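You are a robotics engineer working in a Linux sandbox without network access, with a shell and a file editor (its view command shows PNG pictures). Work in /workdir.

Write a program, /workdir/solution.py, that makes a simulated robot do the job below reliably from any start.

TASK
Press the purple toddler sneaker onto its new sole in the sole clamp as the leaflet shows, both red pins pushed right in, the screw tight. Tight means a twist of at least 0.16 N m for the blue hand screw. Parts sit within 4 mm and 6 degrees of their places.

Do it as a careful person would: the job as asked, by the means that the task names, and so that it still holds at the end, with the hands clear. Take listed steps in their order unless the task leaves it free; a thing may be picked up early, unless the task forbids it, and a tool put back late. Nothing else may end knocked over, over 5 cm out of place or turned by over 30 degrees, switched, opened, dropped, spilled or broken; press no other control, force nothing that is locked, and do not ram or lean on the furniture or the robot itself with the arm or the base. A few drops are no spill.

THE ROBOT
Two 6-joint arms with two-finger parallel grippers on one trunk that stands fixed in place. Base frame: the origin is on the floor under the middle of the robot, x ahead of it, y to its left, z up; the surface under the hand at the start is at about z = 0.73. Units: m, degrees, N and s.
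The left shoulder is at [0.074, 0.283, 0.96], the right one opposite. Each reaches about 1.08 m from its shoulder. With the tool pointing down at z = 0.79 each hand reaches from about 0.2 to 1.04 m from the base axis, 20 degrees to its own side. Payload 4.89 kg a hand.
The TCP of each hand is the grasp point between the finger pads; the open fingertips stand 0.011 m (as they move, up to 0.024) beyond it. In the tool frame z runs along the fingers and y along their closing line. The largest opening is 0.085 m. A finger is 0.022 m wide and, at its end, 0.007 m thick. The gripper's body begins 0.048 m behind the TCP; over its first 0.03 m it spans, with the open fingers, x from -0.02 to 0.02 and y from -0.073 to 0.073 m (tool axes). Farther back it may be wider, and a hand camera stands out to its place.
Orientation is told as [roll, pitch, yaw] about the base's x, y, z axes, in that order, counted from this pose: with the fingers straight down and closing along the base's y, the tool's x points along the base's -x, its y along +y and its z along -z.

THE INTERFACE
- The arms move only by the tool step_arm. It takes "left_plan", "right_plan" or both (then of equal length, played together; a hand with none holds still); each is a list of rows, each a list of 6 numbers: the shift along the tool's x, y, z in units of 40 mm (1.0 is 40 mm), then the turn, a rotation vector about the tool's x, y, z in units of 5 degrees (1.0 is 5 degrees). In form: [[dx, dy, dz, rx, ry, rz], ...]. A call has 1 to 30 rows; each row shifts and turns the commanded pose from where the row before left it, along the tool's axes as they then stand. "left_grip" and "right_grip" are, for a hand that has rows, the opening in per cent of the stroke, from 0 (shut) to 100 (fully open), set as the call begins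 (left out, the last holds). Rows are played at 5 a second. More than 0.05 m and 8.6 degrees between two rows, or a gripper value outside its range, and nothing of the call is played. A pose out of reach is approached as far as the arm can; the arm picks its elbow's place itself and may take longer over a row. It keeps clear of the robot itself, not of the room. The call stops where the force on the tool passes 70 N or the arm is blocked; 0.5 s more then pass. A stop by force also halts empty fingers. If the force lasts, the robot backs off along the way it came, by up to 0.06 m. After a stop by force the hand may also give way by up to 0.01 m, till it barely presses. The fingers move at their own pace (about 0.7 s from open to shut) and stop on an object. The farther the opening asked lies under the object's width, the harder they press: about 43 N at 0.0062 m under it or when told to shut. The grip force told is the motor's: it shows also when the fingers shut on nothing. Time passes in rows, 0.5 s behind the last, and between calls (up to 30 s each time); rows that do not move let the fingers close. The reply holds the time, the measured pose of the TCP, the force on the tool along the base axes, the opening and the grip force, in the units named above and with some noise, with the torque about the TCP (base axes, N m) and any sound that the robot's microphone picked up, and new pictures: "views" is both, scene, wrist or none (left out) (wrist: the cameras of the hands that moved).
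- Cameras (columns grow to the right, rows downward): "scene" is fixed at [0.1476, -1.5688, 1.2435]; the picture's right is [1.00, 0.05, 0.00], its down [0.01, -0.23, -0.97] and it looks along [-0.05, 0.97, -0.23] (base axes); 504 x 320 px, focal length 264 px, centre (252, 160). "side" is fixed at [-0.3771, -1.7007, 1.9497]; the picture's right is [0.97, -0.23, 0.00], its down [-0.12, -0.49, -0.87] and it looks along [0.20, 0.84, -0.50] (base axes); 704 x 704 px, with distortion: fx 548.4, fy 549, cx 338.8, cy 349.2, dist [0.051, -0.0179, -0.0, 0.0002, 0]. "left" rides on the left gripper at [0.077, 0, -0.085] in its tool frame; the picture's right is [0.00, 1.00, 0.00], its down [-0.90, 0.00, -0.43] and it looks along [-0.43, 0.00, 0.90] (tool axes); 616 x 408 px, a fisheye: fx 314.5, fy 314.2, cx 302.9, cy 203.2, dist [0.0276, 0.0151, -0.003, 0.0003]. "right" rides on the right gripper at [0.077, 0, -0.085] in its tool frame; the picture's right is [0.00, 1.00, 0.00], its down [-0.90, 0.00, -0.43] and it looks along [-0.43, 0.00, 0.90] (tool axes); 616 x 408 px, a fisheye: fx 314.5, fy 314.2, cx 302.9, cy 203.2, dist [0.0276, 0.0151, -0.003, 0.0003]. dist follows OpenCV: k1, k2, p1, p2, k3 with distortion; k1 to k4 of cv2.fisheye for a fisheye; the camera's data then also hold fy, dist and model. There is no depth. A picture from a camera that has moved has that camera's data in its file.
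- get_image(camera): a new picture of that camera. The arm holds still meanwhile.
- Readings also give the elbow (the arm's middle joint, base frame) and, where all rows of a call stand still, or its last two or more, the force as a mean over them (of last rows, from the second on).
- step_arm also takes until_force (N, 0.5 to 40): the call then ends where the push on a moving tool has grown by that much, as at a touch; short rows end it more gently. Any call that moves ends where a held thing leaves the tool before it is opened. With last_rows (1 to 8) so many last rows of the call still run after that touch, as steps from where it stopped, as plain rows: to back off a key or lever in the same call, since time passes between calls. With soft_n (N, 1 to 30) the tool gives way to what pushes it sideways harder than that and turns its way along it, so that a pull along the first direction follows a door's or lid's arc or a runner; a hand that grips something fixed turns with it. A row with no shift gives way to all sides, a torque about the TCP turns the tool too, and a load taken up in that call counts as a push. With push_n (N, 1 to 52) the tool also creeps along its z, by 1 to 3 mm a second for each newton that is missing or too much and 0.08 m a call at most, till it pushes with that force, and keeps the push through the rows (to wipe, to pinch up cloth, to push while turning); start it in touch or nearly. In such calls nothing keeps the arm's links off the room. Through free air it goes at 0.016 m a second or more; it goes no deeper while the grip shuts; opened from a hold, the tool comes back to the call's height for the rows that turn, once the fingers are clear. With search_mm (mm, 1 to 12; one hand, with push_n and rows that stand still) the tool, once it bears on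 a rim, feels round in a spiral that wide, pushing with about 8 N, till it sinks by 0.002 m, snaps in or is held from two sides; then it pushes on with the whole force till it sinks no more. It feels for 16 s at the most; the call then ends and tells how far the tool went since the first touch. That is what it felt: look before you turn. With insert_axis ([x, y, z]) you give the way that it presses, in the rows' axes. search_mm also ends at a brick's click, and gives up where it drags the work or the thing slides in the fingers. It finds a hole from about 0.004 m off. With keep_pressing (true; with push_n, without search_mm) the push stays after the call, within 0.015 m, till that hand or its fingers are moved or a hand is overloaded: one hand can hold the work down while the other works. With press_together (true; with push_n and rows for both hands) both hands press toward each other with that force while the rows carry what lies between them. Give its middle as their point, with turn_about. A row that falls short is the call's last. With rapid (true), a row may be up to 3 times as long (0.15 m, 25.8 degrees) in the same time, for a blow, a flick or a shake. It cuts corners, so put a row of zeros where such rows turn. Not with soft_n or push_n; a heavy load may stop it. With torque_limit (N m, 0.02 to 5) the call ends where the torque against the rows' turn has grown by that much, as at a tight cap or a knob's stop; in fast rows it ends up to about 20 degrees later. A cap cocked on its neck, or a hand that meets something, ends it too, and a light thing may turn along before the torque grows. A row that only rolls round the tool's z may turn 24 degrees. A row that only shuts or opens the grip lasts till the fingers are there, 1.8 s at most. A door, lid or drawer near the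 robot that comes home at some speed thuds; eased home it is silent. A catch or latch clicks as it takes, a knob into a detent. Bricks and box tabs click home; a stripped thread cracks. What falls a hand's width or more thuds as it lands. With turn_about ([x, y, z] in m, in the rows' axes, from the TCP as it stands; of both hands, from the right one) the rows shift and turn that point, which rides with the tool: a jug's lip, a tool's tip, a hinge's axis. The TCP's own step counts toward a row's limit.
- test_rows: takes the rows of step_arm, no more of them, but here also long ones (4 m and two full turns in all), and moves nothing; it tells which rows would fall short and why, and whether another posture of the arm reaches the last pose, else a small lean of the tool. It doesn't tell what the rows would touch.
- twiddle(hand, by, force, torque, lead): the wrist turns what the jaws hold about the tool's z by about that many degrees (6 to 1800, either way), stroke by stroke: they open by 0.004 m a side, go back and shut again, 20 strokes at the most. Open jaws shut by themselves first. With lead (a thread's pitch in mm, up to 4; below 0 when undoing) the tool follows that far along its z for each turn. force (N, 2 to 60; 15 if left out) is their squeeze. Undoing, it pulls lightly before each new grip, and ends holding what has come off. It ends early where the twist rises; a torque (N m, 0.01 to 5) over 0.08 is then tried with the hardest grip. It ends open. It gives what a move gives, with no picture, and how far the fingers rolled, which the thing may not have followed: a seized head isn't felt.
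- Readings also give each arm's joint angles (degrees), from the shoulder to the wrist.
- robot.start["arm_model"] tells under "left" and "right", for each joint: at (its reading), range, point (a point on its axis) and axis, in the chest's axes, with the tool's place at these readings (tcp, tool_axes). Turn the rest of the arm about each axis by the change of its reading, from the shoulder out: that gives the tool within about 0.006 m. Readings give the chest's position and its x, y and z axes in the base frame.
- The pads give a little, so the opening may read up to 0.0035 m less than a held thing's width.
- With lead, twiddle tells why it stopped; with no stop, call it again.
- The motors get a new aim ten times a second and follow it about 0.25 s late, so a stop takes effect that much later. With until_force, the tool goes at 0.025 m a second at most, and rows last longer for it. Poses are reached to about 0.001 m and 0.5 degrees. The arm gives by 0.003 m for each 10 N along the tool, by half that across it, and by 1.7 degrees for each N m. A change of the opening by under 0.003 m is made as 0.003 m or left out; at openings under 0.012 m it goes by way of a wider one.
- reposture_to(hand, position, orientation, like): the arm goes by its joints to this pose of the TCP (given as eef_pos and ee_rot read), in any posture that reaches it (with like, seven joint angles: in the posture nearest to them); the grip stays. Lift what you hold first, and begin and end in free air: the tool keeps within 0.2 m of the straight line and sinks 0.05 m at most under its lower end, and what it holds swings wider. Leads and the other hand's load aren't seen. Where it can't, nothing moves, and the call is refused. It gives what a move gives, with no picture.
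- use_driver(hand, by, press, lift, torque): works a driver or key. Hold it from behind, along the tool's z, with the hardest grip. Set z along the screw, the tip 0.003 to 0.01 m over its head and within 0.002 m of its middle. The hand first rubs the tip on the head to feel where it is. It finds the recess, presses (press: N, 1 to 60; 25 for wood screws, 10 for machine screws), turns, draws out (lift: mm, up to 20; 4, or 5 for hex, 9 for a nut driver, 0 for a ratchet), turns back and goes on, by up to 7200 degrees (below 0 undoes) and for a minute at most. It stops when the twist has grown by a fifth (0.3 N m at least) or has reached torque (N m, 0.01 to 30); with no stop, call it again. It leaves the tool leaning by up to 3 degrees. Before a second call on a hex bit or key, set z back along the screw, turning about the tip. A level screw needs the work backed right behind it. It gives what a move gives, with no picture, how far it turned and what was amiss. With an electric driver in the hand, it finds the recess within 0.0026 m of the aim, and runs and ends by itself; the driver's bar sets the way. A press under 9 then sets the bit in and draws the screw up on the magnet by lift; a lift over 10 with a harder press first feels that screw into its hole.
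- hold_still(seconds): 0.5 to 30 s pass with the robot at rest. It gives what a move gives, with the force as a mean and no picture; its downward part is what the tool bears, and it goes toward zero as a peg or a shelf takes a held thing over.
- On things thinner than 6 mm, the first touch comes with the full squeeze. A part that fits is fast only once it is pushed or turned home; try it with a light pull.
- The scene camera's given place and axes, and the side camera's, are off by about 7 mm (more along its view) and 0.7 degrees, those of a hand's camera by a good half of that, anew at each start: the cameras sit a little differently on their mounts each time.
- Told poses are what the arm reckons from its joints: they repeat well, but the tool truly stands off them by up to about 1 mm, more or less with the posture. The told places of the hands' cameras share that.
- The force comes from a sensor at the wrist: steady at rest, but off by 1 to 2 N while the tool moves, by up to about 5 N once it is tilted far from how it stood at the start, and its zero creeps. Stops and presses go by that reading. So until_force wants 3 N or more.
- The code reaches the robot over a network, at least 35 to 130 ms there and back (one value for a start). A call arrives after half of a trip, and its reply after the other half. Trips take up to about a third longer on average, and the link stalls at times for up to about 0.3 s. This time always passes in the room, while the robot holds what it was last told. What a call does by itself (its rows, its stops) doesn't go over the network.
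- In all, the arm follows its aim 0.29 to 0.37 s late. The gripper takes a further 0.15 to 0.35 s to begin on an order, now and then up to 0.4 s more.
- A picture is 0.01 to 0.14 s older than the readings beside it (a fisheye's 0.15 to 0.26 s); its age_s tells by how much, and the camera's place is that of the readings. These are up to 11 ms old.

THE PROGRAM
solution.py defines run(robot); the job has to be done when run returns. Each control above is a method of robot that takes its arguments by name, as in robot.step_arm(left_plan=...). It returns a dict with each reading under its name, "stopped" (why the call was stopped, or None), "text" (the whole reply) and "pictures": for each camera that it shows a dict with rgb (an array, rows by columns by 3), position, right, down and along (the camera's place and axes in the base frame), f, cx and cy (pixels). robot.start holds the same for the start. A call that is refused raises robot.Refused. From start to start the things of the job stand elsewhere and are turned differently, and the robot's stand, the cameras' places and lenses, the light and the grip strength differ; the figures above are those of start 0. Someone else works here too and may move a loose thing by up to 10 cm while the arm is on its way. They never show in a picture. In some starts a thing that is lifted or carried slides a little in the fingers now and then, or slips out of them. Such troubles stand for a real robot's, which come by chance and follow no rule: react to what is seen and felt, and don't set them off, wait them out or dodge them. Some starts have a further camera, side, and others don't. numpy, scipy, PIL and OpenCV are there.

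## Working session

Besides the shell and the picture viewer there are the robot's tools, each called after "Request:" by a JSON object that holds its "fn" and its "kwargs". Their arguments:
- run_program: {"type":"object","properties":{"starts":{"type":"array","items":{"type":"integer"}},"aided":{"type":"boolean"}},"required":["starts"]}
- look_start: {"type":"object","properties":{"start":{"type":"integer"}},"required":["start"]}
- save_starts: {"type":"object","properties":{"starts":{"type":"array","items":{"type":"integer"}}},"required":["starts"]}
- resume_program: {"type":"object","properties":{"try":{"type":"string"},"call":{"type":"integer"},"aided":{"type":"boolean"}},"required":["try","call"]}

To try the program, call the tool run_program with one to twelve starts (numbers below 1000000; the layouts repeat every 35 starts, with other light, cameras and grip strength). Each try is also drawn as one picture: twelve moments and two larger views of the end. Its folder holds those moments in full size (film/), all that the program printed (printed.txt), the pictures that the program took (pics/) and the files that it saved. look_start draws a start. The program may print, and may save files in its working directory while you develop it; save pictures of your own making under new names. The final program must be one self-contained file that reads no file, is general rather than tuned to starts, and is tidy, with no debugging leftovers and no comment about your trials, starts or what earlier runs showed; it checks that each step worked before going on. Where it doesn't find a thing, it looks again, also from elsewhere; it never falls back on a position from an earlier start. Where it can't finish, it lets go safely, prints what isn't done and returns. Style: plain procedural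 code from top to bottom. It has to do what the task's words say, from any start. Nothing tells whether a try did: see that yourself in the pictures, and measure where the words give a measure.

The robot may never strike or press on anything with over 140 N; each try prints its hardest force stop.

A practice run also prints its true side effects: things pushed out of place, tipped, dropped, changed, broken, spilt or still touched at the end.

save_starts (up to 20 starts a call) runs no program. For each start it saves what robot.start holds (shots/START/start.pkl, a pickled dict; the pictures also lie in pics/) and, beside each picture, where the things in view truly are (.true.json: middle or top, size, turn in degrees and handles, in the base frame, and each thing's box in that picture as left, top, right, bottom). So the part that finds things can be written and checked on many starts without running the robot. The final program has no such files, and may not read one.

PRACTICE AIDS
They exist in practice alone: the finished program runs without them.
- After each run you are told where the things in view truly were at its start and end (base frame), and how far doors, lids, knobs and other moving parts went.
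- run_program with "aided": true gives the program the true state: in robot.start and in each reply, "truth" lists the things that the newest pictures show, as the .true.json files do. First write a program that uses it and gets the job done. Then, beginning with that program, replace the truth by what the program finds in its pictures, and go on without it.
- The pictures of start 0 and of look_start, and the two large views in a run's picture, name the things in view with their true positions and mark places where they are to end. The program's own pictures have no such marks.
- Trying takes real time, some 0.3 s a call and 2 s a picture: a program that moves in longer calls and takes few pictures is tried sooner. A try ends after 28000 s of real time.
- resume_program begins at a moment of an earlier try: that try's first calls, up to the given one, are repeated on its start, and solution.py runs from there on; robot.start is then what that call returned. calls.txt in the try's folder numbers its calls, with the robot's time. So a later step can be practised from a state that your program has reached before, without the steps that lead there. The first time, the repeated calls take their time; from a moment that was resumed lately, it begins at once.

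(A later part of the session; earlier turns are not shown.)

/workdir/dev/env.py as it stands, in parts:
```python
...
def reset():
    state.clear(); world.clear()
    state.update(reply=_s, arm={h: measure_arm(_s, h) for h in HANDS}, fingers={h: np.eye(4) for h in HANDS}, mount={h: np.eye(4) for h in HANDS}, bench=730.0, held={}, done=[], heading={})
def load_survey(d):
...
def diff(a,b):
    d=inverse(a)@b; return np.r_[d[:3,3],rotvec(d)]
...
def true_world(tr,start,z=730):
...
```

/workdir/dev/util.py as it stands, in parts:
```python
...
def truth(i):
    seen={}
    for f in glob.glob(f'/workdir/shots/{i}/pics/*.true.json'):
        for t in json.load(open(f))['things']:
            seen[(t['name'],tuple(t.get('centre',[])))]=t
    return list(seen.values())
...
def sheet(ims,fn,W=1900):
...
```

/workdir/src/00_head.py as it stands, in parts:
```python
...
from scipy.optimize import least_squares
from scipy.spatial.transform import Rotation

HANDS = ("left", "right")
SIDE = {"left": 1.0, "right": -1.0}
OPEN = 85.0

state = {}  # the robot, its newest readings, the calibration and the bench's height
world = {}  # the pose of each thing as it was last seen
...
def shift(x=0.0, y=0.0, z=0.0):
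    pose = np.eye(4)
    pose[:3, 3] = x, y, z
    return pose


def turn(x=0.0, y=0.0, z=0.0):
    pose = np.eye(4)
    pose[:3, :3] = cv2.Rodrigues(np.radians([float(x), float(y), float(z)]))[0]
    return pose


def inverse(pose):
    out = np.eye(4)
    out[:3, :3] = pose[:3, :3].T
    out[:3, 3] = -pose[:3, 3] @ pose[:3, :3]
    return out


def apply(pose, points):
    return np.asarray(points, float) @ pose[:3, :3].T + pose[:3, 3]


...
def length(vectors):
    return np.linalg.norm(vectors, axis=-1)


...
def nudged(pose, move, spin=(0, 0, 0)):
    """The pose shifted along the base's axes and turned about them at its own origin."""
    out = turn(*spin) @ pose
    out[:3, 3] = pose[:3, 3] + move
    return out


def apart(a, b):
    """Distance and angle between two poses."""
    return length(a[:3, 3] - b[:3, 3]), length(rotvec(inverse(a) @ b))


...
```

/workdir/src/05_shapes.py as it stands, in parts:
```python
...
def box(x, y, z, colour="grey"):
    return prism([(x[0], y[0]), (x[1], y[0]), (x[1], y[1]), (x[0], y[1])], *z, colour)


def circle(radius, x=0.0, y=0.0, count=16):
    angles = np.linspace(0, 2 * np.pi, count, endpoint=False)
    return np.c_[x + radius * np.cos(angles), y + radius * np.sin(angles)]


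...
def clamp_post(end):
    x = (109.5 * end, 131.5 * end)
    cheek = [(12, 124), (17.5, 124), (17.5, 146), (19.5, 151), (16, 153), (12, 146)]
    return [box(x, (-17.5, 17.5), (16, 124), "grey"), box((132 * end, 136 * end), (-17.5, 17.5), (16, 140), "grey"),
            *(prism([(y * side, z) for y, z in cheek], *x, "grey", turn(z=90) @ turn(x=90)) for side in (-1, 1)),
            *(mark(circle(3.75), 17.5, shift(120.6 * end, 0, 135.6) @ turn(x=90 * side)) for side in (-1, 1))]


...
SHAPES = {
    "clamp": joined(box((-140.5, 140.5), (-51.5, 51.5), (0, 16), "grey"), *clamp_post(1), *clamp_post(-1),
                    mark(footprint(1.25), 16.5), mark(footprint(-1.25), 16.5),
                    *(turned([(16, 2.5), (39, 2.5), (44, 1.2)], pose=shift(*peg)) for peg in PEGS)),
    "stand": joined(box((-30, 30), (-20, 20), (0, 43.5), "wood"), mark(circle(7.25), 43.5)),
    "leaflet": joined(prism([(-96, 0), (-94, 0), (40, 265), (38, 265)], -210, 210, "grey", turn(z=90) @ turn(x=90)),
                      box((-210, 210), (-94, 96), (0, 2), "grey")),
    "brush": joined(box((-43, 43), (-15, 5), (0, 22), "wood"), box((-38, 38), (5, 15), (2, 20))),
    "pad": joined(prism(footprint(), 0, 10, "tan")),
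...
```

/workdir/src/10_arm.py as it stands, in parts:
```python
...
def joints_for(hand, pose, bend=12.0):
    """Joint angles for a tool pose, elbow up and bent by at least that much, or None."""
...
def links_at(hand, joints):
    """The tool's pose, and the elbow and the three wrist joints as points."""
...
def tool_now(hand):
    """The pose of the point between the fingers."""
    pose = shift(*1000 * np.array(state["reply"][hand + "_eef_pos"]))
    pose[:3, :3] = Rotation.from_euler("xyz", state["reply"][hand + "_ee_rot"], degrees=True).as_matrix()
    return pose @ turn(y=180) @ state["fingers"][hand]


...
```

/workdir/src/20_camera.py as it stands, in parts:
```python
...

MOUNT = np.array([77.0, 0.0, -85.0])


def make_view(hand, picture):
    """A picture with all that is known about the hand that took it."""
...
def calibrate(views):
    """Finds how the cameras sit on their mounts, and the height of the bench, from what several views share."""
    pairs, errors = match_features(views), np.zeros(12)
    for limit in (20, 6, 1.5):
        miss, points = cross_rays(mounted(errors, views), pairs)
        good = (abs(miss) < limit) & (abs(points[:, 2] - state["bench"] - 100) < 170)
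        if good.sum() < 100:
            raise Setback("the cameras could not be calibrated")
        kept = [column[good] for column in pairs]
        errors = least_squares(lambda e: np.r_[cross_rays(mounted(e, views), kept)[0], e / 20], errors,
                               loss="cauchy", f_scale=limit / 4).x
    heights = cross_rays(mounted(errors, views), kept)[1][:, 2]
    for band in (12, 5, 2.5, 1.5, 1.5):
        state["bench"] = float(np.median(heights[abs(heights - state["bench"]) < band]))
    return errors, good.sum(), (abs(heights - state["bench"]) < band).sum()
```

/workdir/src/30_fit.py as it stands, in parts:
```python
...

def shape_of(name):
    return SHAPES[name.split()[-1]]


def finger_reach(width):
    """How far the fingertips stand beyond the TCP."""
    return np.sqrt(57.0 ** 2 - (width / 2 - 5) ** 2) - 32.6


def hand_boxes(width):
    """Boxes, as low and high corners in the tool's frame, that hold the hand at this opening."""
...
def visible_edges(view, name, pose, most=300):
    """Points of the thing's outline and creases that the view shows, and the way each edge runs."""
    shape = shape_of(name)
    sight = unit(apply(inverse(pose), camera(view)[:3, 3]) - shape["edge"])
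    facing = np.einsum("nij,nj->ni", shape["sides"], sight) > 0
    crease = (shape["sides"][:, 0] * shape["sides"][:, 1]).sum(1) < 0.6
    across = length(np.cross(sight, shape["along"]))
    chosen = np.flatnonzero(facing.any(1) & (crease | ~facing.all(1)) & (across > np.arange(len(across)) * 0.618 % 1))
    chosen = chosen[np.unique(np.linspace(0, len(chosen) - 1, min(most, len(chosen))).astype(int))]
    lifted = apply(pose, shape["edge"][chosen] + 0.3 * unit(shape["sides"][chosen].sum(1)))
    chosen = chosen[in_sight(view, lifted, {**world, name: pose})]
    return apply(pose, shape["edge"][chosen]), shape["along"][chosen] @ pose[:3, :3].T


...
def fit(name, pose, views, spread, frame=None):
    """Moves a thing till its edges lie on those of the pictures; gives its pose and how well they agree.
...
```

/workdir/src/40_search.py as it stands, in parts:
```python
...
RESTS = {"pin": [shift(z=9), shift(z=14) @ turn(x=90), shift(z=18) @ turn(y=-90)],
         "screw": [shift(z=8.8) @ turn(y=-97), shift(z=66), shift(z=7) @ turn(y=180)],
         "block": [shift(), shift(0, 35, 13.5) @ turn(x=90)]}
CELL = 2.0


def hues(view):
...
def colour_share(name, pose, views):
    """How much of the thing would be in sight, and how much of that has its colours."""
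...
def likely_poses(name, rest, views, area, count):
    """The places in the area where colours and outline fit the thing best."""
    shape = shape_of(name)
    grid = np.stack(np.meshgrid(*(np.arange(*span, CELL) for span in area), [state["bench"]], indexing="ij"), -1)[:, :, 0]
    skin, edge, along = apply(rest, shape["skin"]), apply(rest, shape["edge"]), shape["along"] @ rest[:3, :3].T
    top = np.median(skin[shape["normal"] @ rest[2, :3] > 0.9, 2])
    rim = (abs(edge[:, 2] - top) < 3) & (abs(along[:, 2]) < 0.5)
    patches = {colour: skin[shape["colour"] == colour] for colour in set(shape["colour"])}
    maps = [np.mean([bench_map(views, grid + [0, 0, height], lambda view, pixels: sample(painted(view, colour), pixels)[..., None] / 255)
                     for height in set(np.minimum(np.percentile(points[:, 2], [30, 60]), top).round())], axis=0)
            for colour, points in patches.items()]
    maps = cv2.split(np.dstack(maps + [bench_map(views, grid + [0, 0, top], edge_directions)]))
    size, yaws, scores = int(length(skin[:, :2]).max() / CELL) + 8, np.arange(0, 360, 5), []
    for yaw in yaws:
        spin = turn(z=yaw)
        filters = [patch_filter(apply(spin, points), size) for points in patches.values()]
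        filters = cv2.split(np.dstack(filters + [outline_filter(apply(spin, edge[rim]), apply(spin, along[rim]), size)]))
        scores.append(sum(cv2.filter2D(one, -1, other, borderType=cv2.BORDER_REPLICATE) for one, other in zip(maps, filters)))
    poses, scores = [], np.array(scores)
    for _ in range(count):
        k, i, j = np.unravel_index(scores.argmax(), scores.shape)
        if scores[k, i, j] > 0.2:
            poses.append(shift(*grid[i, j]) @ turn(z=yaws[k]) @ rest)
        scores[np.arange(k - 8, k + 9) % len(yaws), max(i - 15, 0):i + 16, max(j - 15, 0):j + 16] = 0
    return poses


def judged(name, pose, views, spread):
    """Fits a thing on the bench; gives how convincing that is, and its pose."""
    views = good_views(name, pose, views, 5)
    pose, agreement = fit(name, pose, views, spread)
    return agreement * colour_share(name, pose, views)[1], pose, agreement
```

View /workdir/v/a.png

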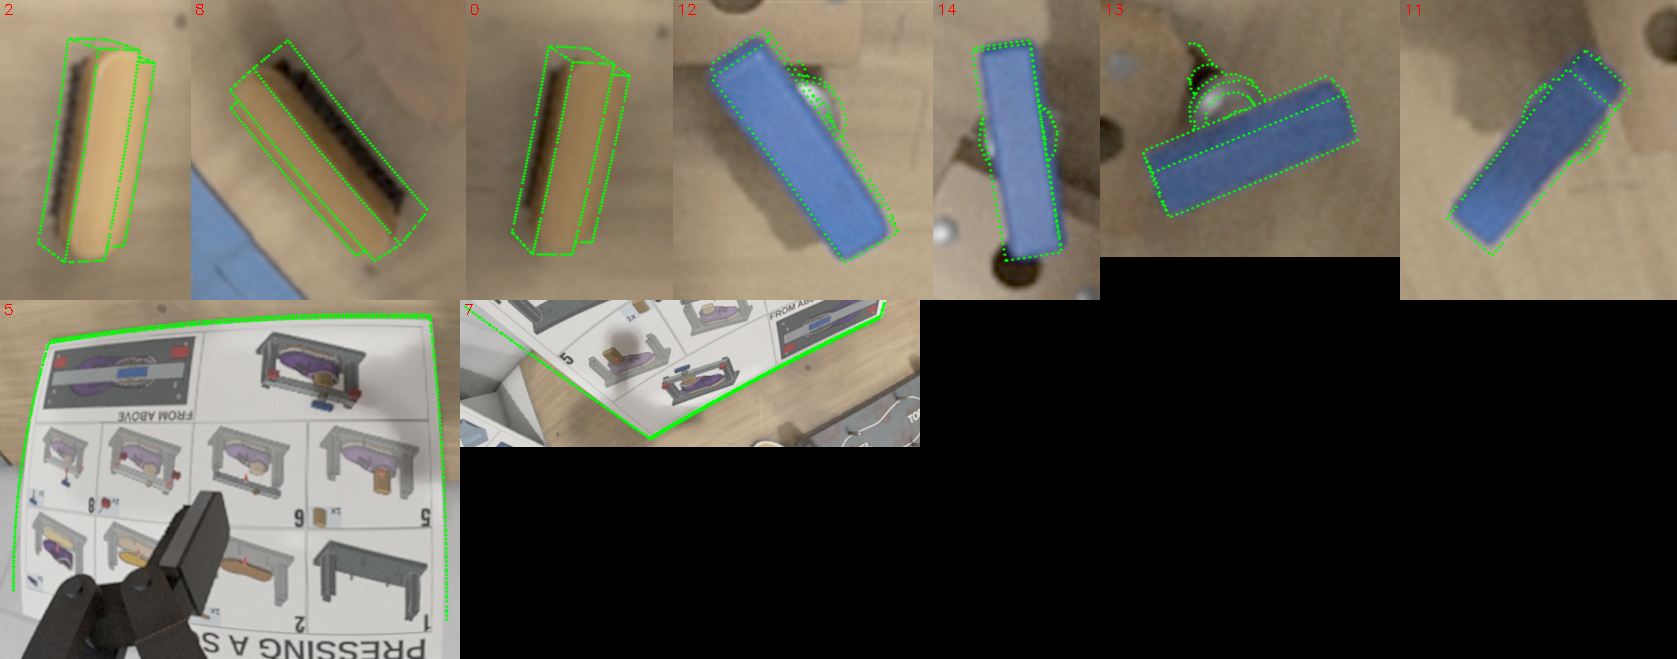

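```bash
cd /workdir && python - <<'E'
p='/workdir/src/05_shapes.py'; s=open(p).read()
s=s.replace('''box((-43, 43), (-15, 5), (0, 22), "wood"), box((-38, 38), (5, 15), (2, 20))''','''box((-42, 42), (-13, 13), (11, 21), "wood"), box((-38, 38), (-11, 11), (0, 11))''')
s=s.replace(', "grey")',')')
open(p,'w').write(s)
p='/workdir/src/40_search.py'; s=open(p).read()
s=s.replace('''    top = np.median(skin[shape["normal"] @ rest[2, :3] > 0.9, 2])
    rim = (abs(edge[:, 2] - top) < 3) & (abs(along[:, 2]) < 0.5)
''','''    level = creases(shape) & (abs(along[:, 2]) < 0.3)
    top = max(set(edge[level, 2].round()), key=lambda z: (abs(edge[level, 2] - z) < 1.5).sum() * (1.3 if z > 5 else 1))
    rim = level & (abs(edge[:, 2] - top) < 3)
''')
s=s.replace("for span in area), [state","for span in area[:2]), [state").replace("np.arange(0, 360, 5), []","np.arange(*area[2], 5), []")
s=s.replace('''    pose, agreement = fit(name, pose, views, spread)
    return agreement * colour_share(name, pose, views)[1], pose, agreement
''','''    pose, agreement = fit(name, pose, views, spread)
    return agreement * colour_share(name, pose, views)[1], pose


def around(point, radius):
    return (point[0] - radius, point[0] + radius), (point[1] - radius, point[1] + radius), (0, 360)


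def search(name, views, area):
    """Looks for a thing on the bench, within these spans of x, y and yaw; gives how convincing it is, and its pose."""
    twins = [pose for other, pose in world.items() if other != name and kind_of(other) == kind_of(name)]
    best = 0.0, None
    for rest in RESTS.get(kind_of(name), [shift()]):
        for guess in likely_poses(name, rest, views, around(best[1][:, 3], 90) if best[0] > 0.27 else area, 5):
            score, pose = judged(name, guess, views, ON_BENCH)
            if score > best[0] and all(apart(pose @ shift(-9), twin @ shift(-9))[0] > 16 for twin in twins):
                best = score, pose
    return best
''')
s=s.replace("CELL = 2.0\n","CELL = 2.0\nON_BENCH = (4, 4, 0, 0, 0, 6)\n")
open(p,'w').write(s)
p='/workdir/src/30_fit.py'; s=open(p).read()
s=s.replace('''def shape_of(name):
    return SHAPES[name.split()[-1]]
''','''def kind_of(name):
    return name.split()[-1]


def shape_of(name):
    return SHAPES[kind_of(name)]


def creases(shape):
    return (shape["sides"][:, 0] * shape["sides"][:, 1]).sum(1) < 0.6
''')
s=s.replace('''    crease = (shape["sides"][:, 0] * shape["sides"][:, 1]).sum(1) < 0.6
''','').replace("(crease | ~facing","(creases(shape) | ~facing")
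open(p,'w').write(s)
p='/workdir/src/20_camera.py'; s=open(p).read()
s=s.replace('''    return errors, good.sum(), (abs(heights - state["bench"]) < band).sum()
''','').replace('''MOUNT = np.array([77.0, 0.0, -85.0])


''','')
open(p,'w').write(s)
p='/workdir/src/10_arm.py'; s=open(p).read()
s=s.replace(''' @ state["fingers"][hand]''','').replace('''    """The pose of the point between the fingers."""
''','')
open(p,'w').write(s)
p='/workdir/src/00_head.py'; s=open(p).read()
s=s.replace("from scipy.spatial.transform","from scipy.spatial import cKDTree\nfrom scipy.spatial.transform")
open(p,'w').write(s)
E
cat > src/50_plan.py <<'E'
# ---------------------------------------------------------------- planning

# Where each thing may be gripped: a frame whose y is the closing line, the width there, how far the
# fingertips may pass the frame's origin, and what speaks against that grip.
FLAT_GRIPS = [(shift(x, y, 5) @ turn(z=-2), width, 4, cost)
              for x, y, width, cost in ((-24, -1.6, 50.5, 0), (-36, -1, 51, 1))]
GRIPS = {"pad": FLAT_GRIPS + [(shift(38, 0, 5), 66.5, 4, 3)],
         "sole": FLAT_GRIPS + [(shift(38, 0, 5), 66.5, 4, 3)],
         "sneaker": [(shift(-24, -1.7, 20) @ turn(z=-2), 49, 14, 0), (shift(-36, -1, 20) @ turn(z=-2), 49, 14, 1),
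                     (shift(36, 0, 10), 64, 8, 3)],
         "block": [(shift(z=60), 27, 10, 0), (shift(z=55) @ turn(z=90), 52, 12, 3), (shift(z=42) @ turn(z=90), 52, 12, 3)],
         "beam": [(shift(x, 0, 11), 23, 9, abs(x) / 15) for x in (-3, 15, 35, -75)],
         "pin": [(shift(-15), 28, 8, 0), (shift(-9), 28, 8, 1), (shift(-15) @ turn(x=90), 18, 10, 2)],
         "screw": [(shift(), 56, 8, 0)] + [(shift(y=y) @ turn(x=90), 14, 8, 3) for y in (-24, 24)]}
CORNERS = np.array(list(itertools.product((0, 1), repeat=3)))


def obstacles(*but):
    return cKDTree(np.concatenate([[[0, 0, 0]]] + [apply(pose, shape_of(name)["cloud"])
                                                   for name, pose in world.items() if name not in but]))


def room(hand, joints, width, things, load=None):
    """How far the arm, the hand and its load (points in the tool's frame) stay off the bench and the things."""
    if joints is None:
        return -1.0
    tool, arm = links_at(hand, joints)
    boxes = hand_boxes(width)
    near = apply(inverse(tool), things.data)
    near = near[(near[:, 2] < 50) & (abs(near[:, 1]) < 100) & (abs(near[:, 0] - 20) < 105)]
    gaps = length(np.maximum(0, np.maximum(boxes[:, :1] - near, near - boxes[:, 1:])))
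    heights = apply(tool, np.delete(boxes, (0, 3), 0)[:, CORNERS, (0, 1, 2)])[..., 2] - state["bench"]
    balls = np.concatenate([np.linspace(a, b, 6) for a, b in zip(arm, [*arm[1:], apply(tool, (0, 0, -140))])])
    arm_gaps = np.minimum(things.query(balls, distance_upper_bound=100)[0], balls[:, 2] - state["bench"]) - np.linspace(75, 45, 24)
    least = min(gaps.min(initial=25), heights.min(), arm_gaps.min())
    if load is not None:
        points = apply(tool, load)
        least = min(least, things.query(points, distance_upper_bound=25)[0].min(), points[:, 2].min() - state["bench"])
    return least


def route(hand, start, goal, width, things, load):
    """Joint angles to swing through from start to goal without touching anything, or None."""
    def clear(a, b):
        share, sweep = 0.0, abs(b - a) @ [17, 17, 13, 8, 7, 3] + 1
        while share < 1:
            gap = room(hand, a + share * (b - a), width, things, load)
            if gap < min(15, *(0.7 * least + 0.1 * abs(a + share * (b - a) - end) @ [17, 17, 13, 8, 7, 3] for end, least in ends)):
                return False
            share += max(gap, 5) / sweep
        return True

    def detours(joints):
        pose = links_at(hand, joints)[0]
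        options = [joints_for(hand, nudged(pose, (-back, 0, up))) for back in (0, 70, 150, 230) for up in (10, 50, 110, 190)]
        return [joints] + [option for option in options if option is not None and clear(joints, option)]

    ends = [(end, max(2, room(hand, end, width, things, load))) for end in (start, goal)]
    if clear(start, goal):
        return [start, goal]
    ways = [[start, a, b, goal] for a, b in itertools.product(detours(start), detours(goal))]
    ways.sort(key=lambda way: length(np.diff([links_at(hand, joints)[0][:3, 3] for joints in way], axis=0)).sum())
    return next((way for way in ways if clear(way[1], way[2])), None)


def way_out(hand, pose, width, things, distance=55):
    """The room on the best straight way by which open fingers leave this pose, and the pose at its end."""
    best = -1.0, None
    for angle in np.radians([0, 25, -25, 50, -50, 80, -80]):
        poses = [pose @ shift(gone * np.sin(angle), 0, -gone * np.cos(angle)) for gone in np.linspace(distance, 8, 5)]
        if joints_for(hand, poses[0]) is not None:
            gaps = [room(hand, joints_for(hand, step), width, things) for step in poses]
            least = min(min(gaps), gaps[0] / 2)
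            if least > best[0] + 1:
                best = least, poses[0]
            if least > 4:
                break
    return best


def grips_on(name, pose):
    """The tool poses, in the thing's frame, that take it from the bench, each with its width and cost."""
    for (frame, width, depth, cost), lean, flip in itertools.product(GRIPS[kind_of(name)], range(-180, 180, 10), (0, 180)):
        grip = frame @ turn(y=lean) @ turn(z=flip) @ turn(y=180)
        across, closing, down, height = (pose @ grip)[2] * [1, 1, -1, 1]
        if down > 0.45 and abs(closing) < 0.2:
            passing = min(depth, (height - state["bench"] - 1.5 - 11 * abs(across) - (width / 2 + 10) * abs(closing)) / down)
            if passing > -3:
                yield grip @ shift(z=passing - finger_reach(width)), width, cost + (depth - passing) / 3


def strain(hand, pose, width, things):
    """What speaks against a tool pose: little room, a lean, joints near their ends."""
    joints = joints_for(hand, pose, bend=16)
    gap = room(hand, joints, width, things)
    if gap < 2 or abs(joints[5]) > 169:
        return np.inf
    return 12 / (gap - 1) + 2 * (1 + pose[2, 2]) + max(0, 32 - joints[2]) / 8 + max(0, abs(joints[5]) - 150) / 10


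def best_transfer(name, pose, goals, way):
    """The best hand, grip and goal to take a thing from this pose and bring it in along the way, or None."""
    others, plans = obstacles(name), []
    everything = cKDTree(np.concatenate([others.data, apply(pose, shape_of(name)["cloud"])]))
    for hand, (grip, width, cost) in itertools.product(HANDS, grips_on(name, pose)):
        cost += strain(hand, pose @ grip, width + GAP, others) + max(0, -SIDE[hand] * pose[1, 3]) / 150
        cost += 3 * sum(max(apart(grip, tried)) < 8 for tried in state["failed grips"])
        for goal in goals if cost < np.inf else []:
            total = cost + strain(hand, goal @ grip, width + GAP, others)
            if total < np.inf:
                total += max(strain(hand, nudged(goal, share * way) @ grip, width, others) for share in (0.5, 1)) / 2
                plans.append({"cost": total, "hand": hand, "grip": grip, "width": width, "goal": goal})
    for plan in sorted(plans, key=lambda plan: plan["cost"])[:150]:
        hand, grip, width = plan["hand"], plan["grip"], plan["width"] + GAP
        if plan["cost"] < np.inf and min(room(hand, joints_for(hand, pose @ grip), width, everything),
                                         way_out(hand, pose @ grip, width, everything)[0],
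                                         way_out(hand, plan["goal"] @ grip, width, others)[0]) > 1.5:
            return plan
    return None


E
sed -i 's/^OPEN = 85.0/OPEN = 85.0\nGAP = 12.0  # how much wider than a thing the fingers open/' src/00_head.py
cat > src/70_job.py <<'E'
# ---------------------------------------------------------------- the job

# Where each part goes, in the clamp's frame (x to the toe, y away from the robot), and from where it comes in.
PLACES = {"pad": ([shift(z=16)], (0, 0, 42)),
          "sole": ([shift(z=26)], (0, 0, 32)),
          "sneaker": ([shift(z=36)], (0, 0, 22)),
          "block": ([shift(-41, 0, 39) @ turn(z=yaw) for yaw in (0, 180)], (0, 0, 66)),
          "beam": ([shift(z=124.5)], (0, 0, 38)),
          "first pin": ([shift(-120.5, -17.5, 135.5) @ turn(z=90)], (0, -60, 0)),
          "second pin": ([shift(120.5, -17.5, 135.5) @ turn(z=90)], (0, -60, 0)),
          "screw": ([shift(-41, 0, 200.5) @ turn(z=yaw) for yaw in range(0, 360, 30)], (0, 0, 34))}


E
sed -i "s/heading={})/heading={}); state['failed grips']=[]/" dev/env.py
cd dev && cat > /tmp/b.py <<'E'
exec(open('env.py').read())
from util import truth
for i in range(int(sys.argv[1]),35,2):
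    reset(); world.update(true_world(truth(i),i)); s='%2d'%i; t=time.time()
    if world['first pin'][1,3]<world['second pin'][1,3]: world['first pin'],world['second pin']=world['second pin'],world['first pin']
    for name,(goals,way) in PLACES.items():
        G=[world['clamp']@g for g in goals]
        p=best_transfer(name,world[name],G,world['clamp'][:3,:3]@way)
        if p: s+=' | %s %s %4.1f w%2.0f %2.0f/%2.0f'%(name[:3],p['hand'][0],p['cost'],p['width'],*[np.degrees(np.arccos(min(1,-(X@p['grip'])[2,2]))) for X in (world[name],p['goal'])])
        else: s+=' | %s ----------------'%name[:3]
        world[name]=p['goal'] if p else G[0]
    print(s,round(time.time()-t),flush=True)
E
export OMP_NUM_THREADS=1 OPENBLAS_NUM_THREADS=1; (python /tmp/b.py 0 & python /tmp/b.py 1; wait) | sort -n
```

```text
 0 | pad l  6.2 w50  0/ 0 | sol ---------------- | sne r  3.7 w49 20/20 | blo r  3.6 w27 20/20 | bea r  3.3 w23 10/10 | fir ---------------- | sec r  4.3 w28  0/ 0 | scr r  5.7 w56  7/90 1
 1 | pad l  9.8 w50 10/10 | sol ---------------- | sne r  3.7 w49 20/20 | blo r  4.3 w27 30/30 | bea l  3.2 w23 10/10 | fir l  4.3 w28  0/ 0 | sec r  4.3 w28  0/ 0 | scr r 10.0 w14  7/90 1
 2 | pad l  6.2 w50  0/ 0 | sol ---------------- | sne r  3.7 w49 20/20 | blo ---------------- | bea r  3.3 w23 10/10 | fir l  4.3 w28  0/ 0 | sec r  4.3 w28  0/ 0 | scr r  9.2 w56 27/70 1
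 3 | pad l  6.2 w50  0/ 0 | sol l  4.4 w50  0/ 0 | sne r  3.0 w49 10/10 | blo r  3.6 w27 20/20 | bea r  3.3 w23 10/10 | fir l  4.3 w28  0/ 0 | sec r  4.3 w28  0/ 0 | scr r 10.0 w14  7/90 1
 4 | pad l  6.9 w50  0/ 0 | sol l  6.8 w51  0/ 0 | sne r  5.1 w49 10/10 | blo r  3.6 w27 20/20 | bea r  3.3 w23 10/10 | fir l  4.3 w28  0/ 0 | sec r  4.3 w28  0/ 0 | scr r 13.7 w14 31/90 1
 5 | pad l  5.5 w50  0/ 0 | sol l 10.6 w50 10/10 | sne l  4.7 w49 10/10 | blo r  4.8 w27 20/20 | bea l  3.2 w23 10/10 | fir l  4.3 w28  0/ 0 | sec l  5.5 w28 10/10 | scr r 10.0 w14  7/90 1
 6 | pad l  6.2 w50  0/ 0 | sol ---------------- | sne r  6.6 w49 10/10 | blo r  3.6 w27 20/20 | bea r  3.3 w23 10/10 | fir l  4.3 w28  0/ 0 | sec r  5.4 w28 10/10 | scr ---------------- 1
 7 | pad ---------------- | sol l  6.0 w50  0/ 0 | sne r  3.0 w49 10/10 | blo r  3.6 w27 20/20 | bea ---------------- | fir l  4.3 w28  0/ 0 | sec r  4.3 w28  0/ 0 | scr r 10.0 w14  7/90 1
 8 | pad l  6.2 w50  0/ 0 | sol l  5.1 w50  0/ 0 | sne r  3.7 w49 20/20 | blo r  4.7 w27 10/10 | bea r  3.3 w23 10/10 | fir l  4.3 w28  0/ 0 | sec r  4.3 w28  0/ 0 | scr r 13.2 w14 31/90 1
 9 | pad ---------------- | sol ---------------- | sne r  3.0 w49 10/10 | blo r  3.6 w27 20/20 | bea r  3.3 w23 10/10 | fir l  4.3 w28  0/ 0 | sec r  4.3 w28  0/ 0 | scr r 10.0 w14  7/90 1
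10 | pad l  6.2 w50  0/ 0 | sol l  5.0 w50  0/ 0 | sne r  3.7 w49 20/20 | blo r  3.6 w27 20/20 | bea r  6.1 w23 10/10 | fir l  4.3 w28  0/ 0 | sec r  4.3 w28  0/ 0 | scr r  5.7 w56  7/90 1
11 | pad l  6.2 w50  0/ 0 | sol ---------------- | sne r  3.7 w49 20/20 | blo r  3.6 w27 20/20 | bea r  3.3 w23 10/10 | fir l  6.0 w28  0/ 0 | sec r  4.3 w28  0/ 0 | scr r 11.6 w14 21/90 1
12 | pad l  6.2 w50  0/ 0 | sol l  4.4 w50  0/ 0 | sne r  7.5 w49 10/10 | blo r  3.6 w27 20/20 | bea r  3.3 w23 10/10 | fir r  6.7 w28 20/20 | sec r  4.3 w28  0/ 0 | scr r  6.2 w56  7/90 1
13 | pad l  8.4 w50 10/10 | sol r  5.3 w50  0/ 0 | sne r  3.7 w49 20/20 | blo r  2.9 w27 10/10 | bea r  2.7 w23  0/ 0 | fir l  4.3 w28  0/ 0 | sec r  4.3 w28  0/ 0 | scr r  5.7 w56  7/90 1
14 | pad ---------------- | sol ---------------- | sne r  3.0 w49 10/10 | blo r  5.0 w27 10/10 | bea r  3.3 w23 10/10 | fir l  4.3 w28  0/ 0 | sec r  4.3 w28  0/ 0 | scr r 10.6 w14 12/90 1
15 | pad ---------------- | sol l  6.0 w50  0/ 0 | sne r  3.5 w49 10/10 | blo r  3.6 w27 20/20 | bea l  4.0 w23 20/20 | fir l  4.3 w28  0/ 0 | sec r  4.3 w28  0/ 0 | scr ---------------- 1
16 | pad l  6.2 w50  0/ 0 | sol ---------------- | sne r  3.7 w49 20/20 | blo ---------------- | bea r  3.3 w23 10/10 | fir l  4.7 w28  0/ 0 | sec r  4.3 w28  0/ 0 | scr r  5.7 w56  7/90 1
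17 | pad l  6.2 w50  0/ 0 | sol ---------------- | sne r  3.7 w49 20/20 | blo r  4.5 w27 20/20 | bea r  3.3 w23 10/10 | fir l  4.3 w28  0/ 0 | sec r  4.3 w28  0/ 0 | scr ---------------- 1
18 | pad ---------------- | sol r  6.1 w50  0/ 0 | sne r  3.7 w49 20/20 | blo l  3.4 w27 10/10 | bea r  3.3 w23 10/10 | fir l  6.0 w28  0/ 0 | sec r  5.2 w28  0/ 0 | scr r 10.0 w14  7/90 1
19 | pad l  6.2 w50  0/ 0 | sol ---------------- | sne r  3.0 w49 10/10 | blo r  3.6 w27 20/20 | bea r  3.3 w23 10/10 | fir l  4.3 w28  0/ 0 | sec r  4.3 w28  0/ 0 | scr r 11.7 w14 21/90 1
20 | pad l  6.2 w50  0/ 0 | sol ---------------- | sne r  3.7 w49 20/20 | blo r  4.4 w27 20/20 | bea r  3.7 w23 10/10 | fir l  4.3 w28  0/ 0 | sec r  8.0 w28 40/40 | scr r  7.8 w56 27/70 1
21 | pad l  5.5 w50  0/ 0 | sol l  5.4 w50 20/20 | sne l  3.2 w49  0/ 0 | blo r  6.1 w27 30/30 | bea l  2.6 w23  0/ 0 | fir l  6.2 w28  0/ 0 | sec r  4.3 w28  0/ 0 | scr r  5.7 w56  7/90 1
22 | pad l  6.2 w50  0/ 0 | sol ---------------- | sne r  4.1 w49 10/10 | blo l  3.4 w27 10/10 | bea r  3.3 w23 10/10 | fir l  4.3 w28  0/ 0 | sec r  4.3 w28  0/ 0 | scr ---------------- 1
23 | pad ---------------- | sol l  6.1 w50  0/ 0 | sne ---------------- | blo r  3.6 w27 20/20 | bea r  3.3 w23 10/10 | fir l  4.4 w28  0/ 0 | sec r  4.3 w28  0/ 0 | scr ---------------- 1
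24 | pad l  5.5 w50  0/ 0 | sol ---------------- | sne r  3.7 w49 20/20 | blo r  4.3 w27 30/30 | bea l  3.2 w23 10/10 | fir l  4.3 w28  0/ 0 | sec r  4.3 w28  0/ 0 | scr r  2.0 w56 20/20 1
25 | pad l  9.8 w50 10/10 | sol l  8.6 w51 20/20 | sne r  5.2 w49 20/20 | blo r  4.3 w27 30/30 | bea r  4.5 w23 20/20 | fir l  4.3 w28  0/ 0 | sec r  6.2 w28  0/ 0 | scr r 11.4 w14 21/90 1
26 | pad l  6.2 w50  0/ 0 | sol r  6.1 w50 10/10 | sne r  6.5 w49  0/ 0 | blo r  3.6 w27 20/20 | bea r  3.3 w23 10/10 | fir l  4.6 w28  0/ 0 | sec r  8.0 w28 10/10 | scr ---------------- 1
27 | pad l  6.2 w50  0/ 0 | sol ---------------- | sne r  3.7 w49 20/20 | blo r  4.2 w27 20/20 | bea r  3.3 w23 10/10 | fir l  4.3 w28  0/ 0 | sec r  4.3 w28  0/ 0 | scr r 10.6 w14 12/90 1
28 | pad l  6.2 w50  0/ 0 | sol ---------------- | sne r  3.0 w49 10/10 | blo r  5.1 w27 30/30 | bea r  3.3 w23 10/10 | fir l  4.3 w28  0/ 0 | sec r  4.3 w28  0/ 0 | scr r 10.2 w14  7/90 1
29 | pad l  6.2 w50  0/ 0 | sol r  7.8 w50  0/ 0 | sne ---------------- | blo ---------------- | bea r  3.3 w23 10/10 | fir l  4.3 w28  0/ 0 | sec r  4.3 w28  0/ 0 | scr r 10.0 w14  7/90 1
30 | pad l  6.2 w50  0/ 0 | sol ---------------- | sne ---------------- | blo l  3.4 w27 10/10 | bea r  3.3 w23 10/10 | fir l  4.3 w28  0/ 0 | sec r  4.3 w28  0/ 0 | scr r  5.7 w56  7/90 1
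31 | pad l  6.2 w50  0/ 0 | sol ---------------- | sne r  3.8 w49 20/20 | blo r  3.6 w27 20/20 | bea r  3.3 w23 10/10 | fir l  4.3 w28  0/ 0 | sec r  4.3 w28  0/ 0 | scr r 10.7 w14 12/90 1
32 | pad l  6.2 w50  0/ 0 | sol ---------------- | sne r  4.3 w49 10/10 | blo r  4.1 w27 20/20 | bea r  3.3 w23 10/10 | fir l  4.3 w28  0/ 0 | sec r  4.3 w28  0/ 0 | scr ---------------- 1
33 | pad l  7.4 w50  0/ 0 | sol l  4.4 w50  0/ 0 | sne ---------------- | blo r  3.6 w27 20/20 | bea r  3.3 w23 10/10 | fir l  4.3 w28  0/ 0 | sec ---------------- | scr r 10.0 w14  7/90 1
34 | pad l  6.8 w50  0/ 0 | sol r  6.1 w50  0/ 0 | sne r  3.7 w49 20/20 | blo r  3.6 w27 20/20 | bea r  3.9 w23 20/20 | fir l  4.8 w28  0/ 0 | sec r  4.7 w28  0/ 0 | scr r 10.0 w14  7/90 1
```

```bash
cd /workdir/dev && cat > /tmp/c.py <<'E'
exec(open('env.py').read())
from util import truth
ims=[]
COL={'grey':(130,130,130),'wood':(0,140,255),'tan':(150,150,255),'yellow':(0,255,255),'purple':(255,0,200),'red':(0,0,255),'blue':(255,120,0)}
for i in range(35):
    reset(); world.update(true_world(truth(i),i)); im=np.zeros((230,380,3),np.uint8)
    f=lambda p:(int((520-p[1])/2.7),int((1160-p[0])/2.7))
    for h in HANDS: cv2.circle(im,f((60,SIDE[h]*420)),int(905/2.7),(0,90,0))
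    for n,P in world.items():
        for p,c in zip(apply(P,shape_of(n)['skin']),shape_of(n)['colour']): cv2.circle(im,f(p),0,COL[c])
    cv2.putText(im,str(i),(3,14),0,0.5,(255,255,255)); cv2.rectangle(im,(0,0),(380,230),(255,255,255)); ims.append(im)
sheet(ims,'../v/a.png')
E
python /tmp/c.py
```

```text
(no output)
```

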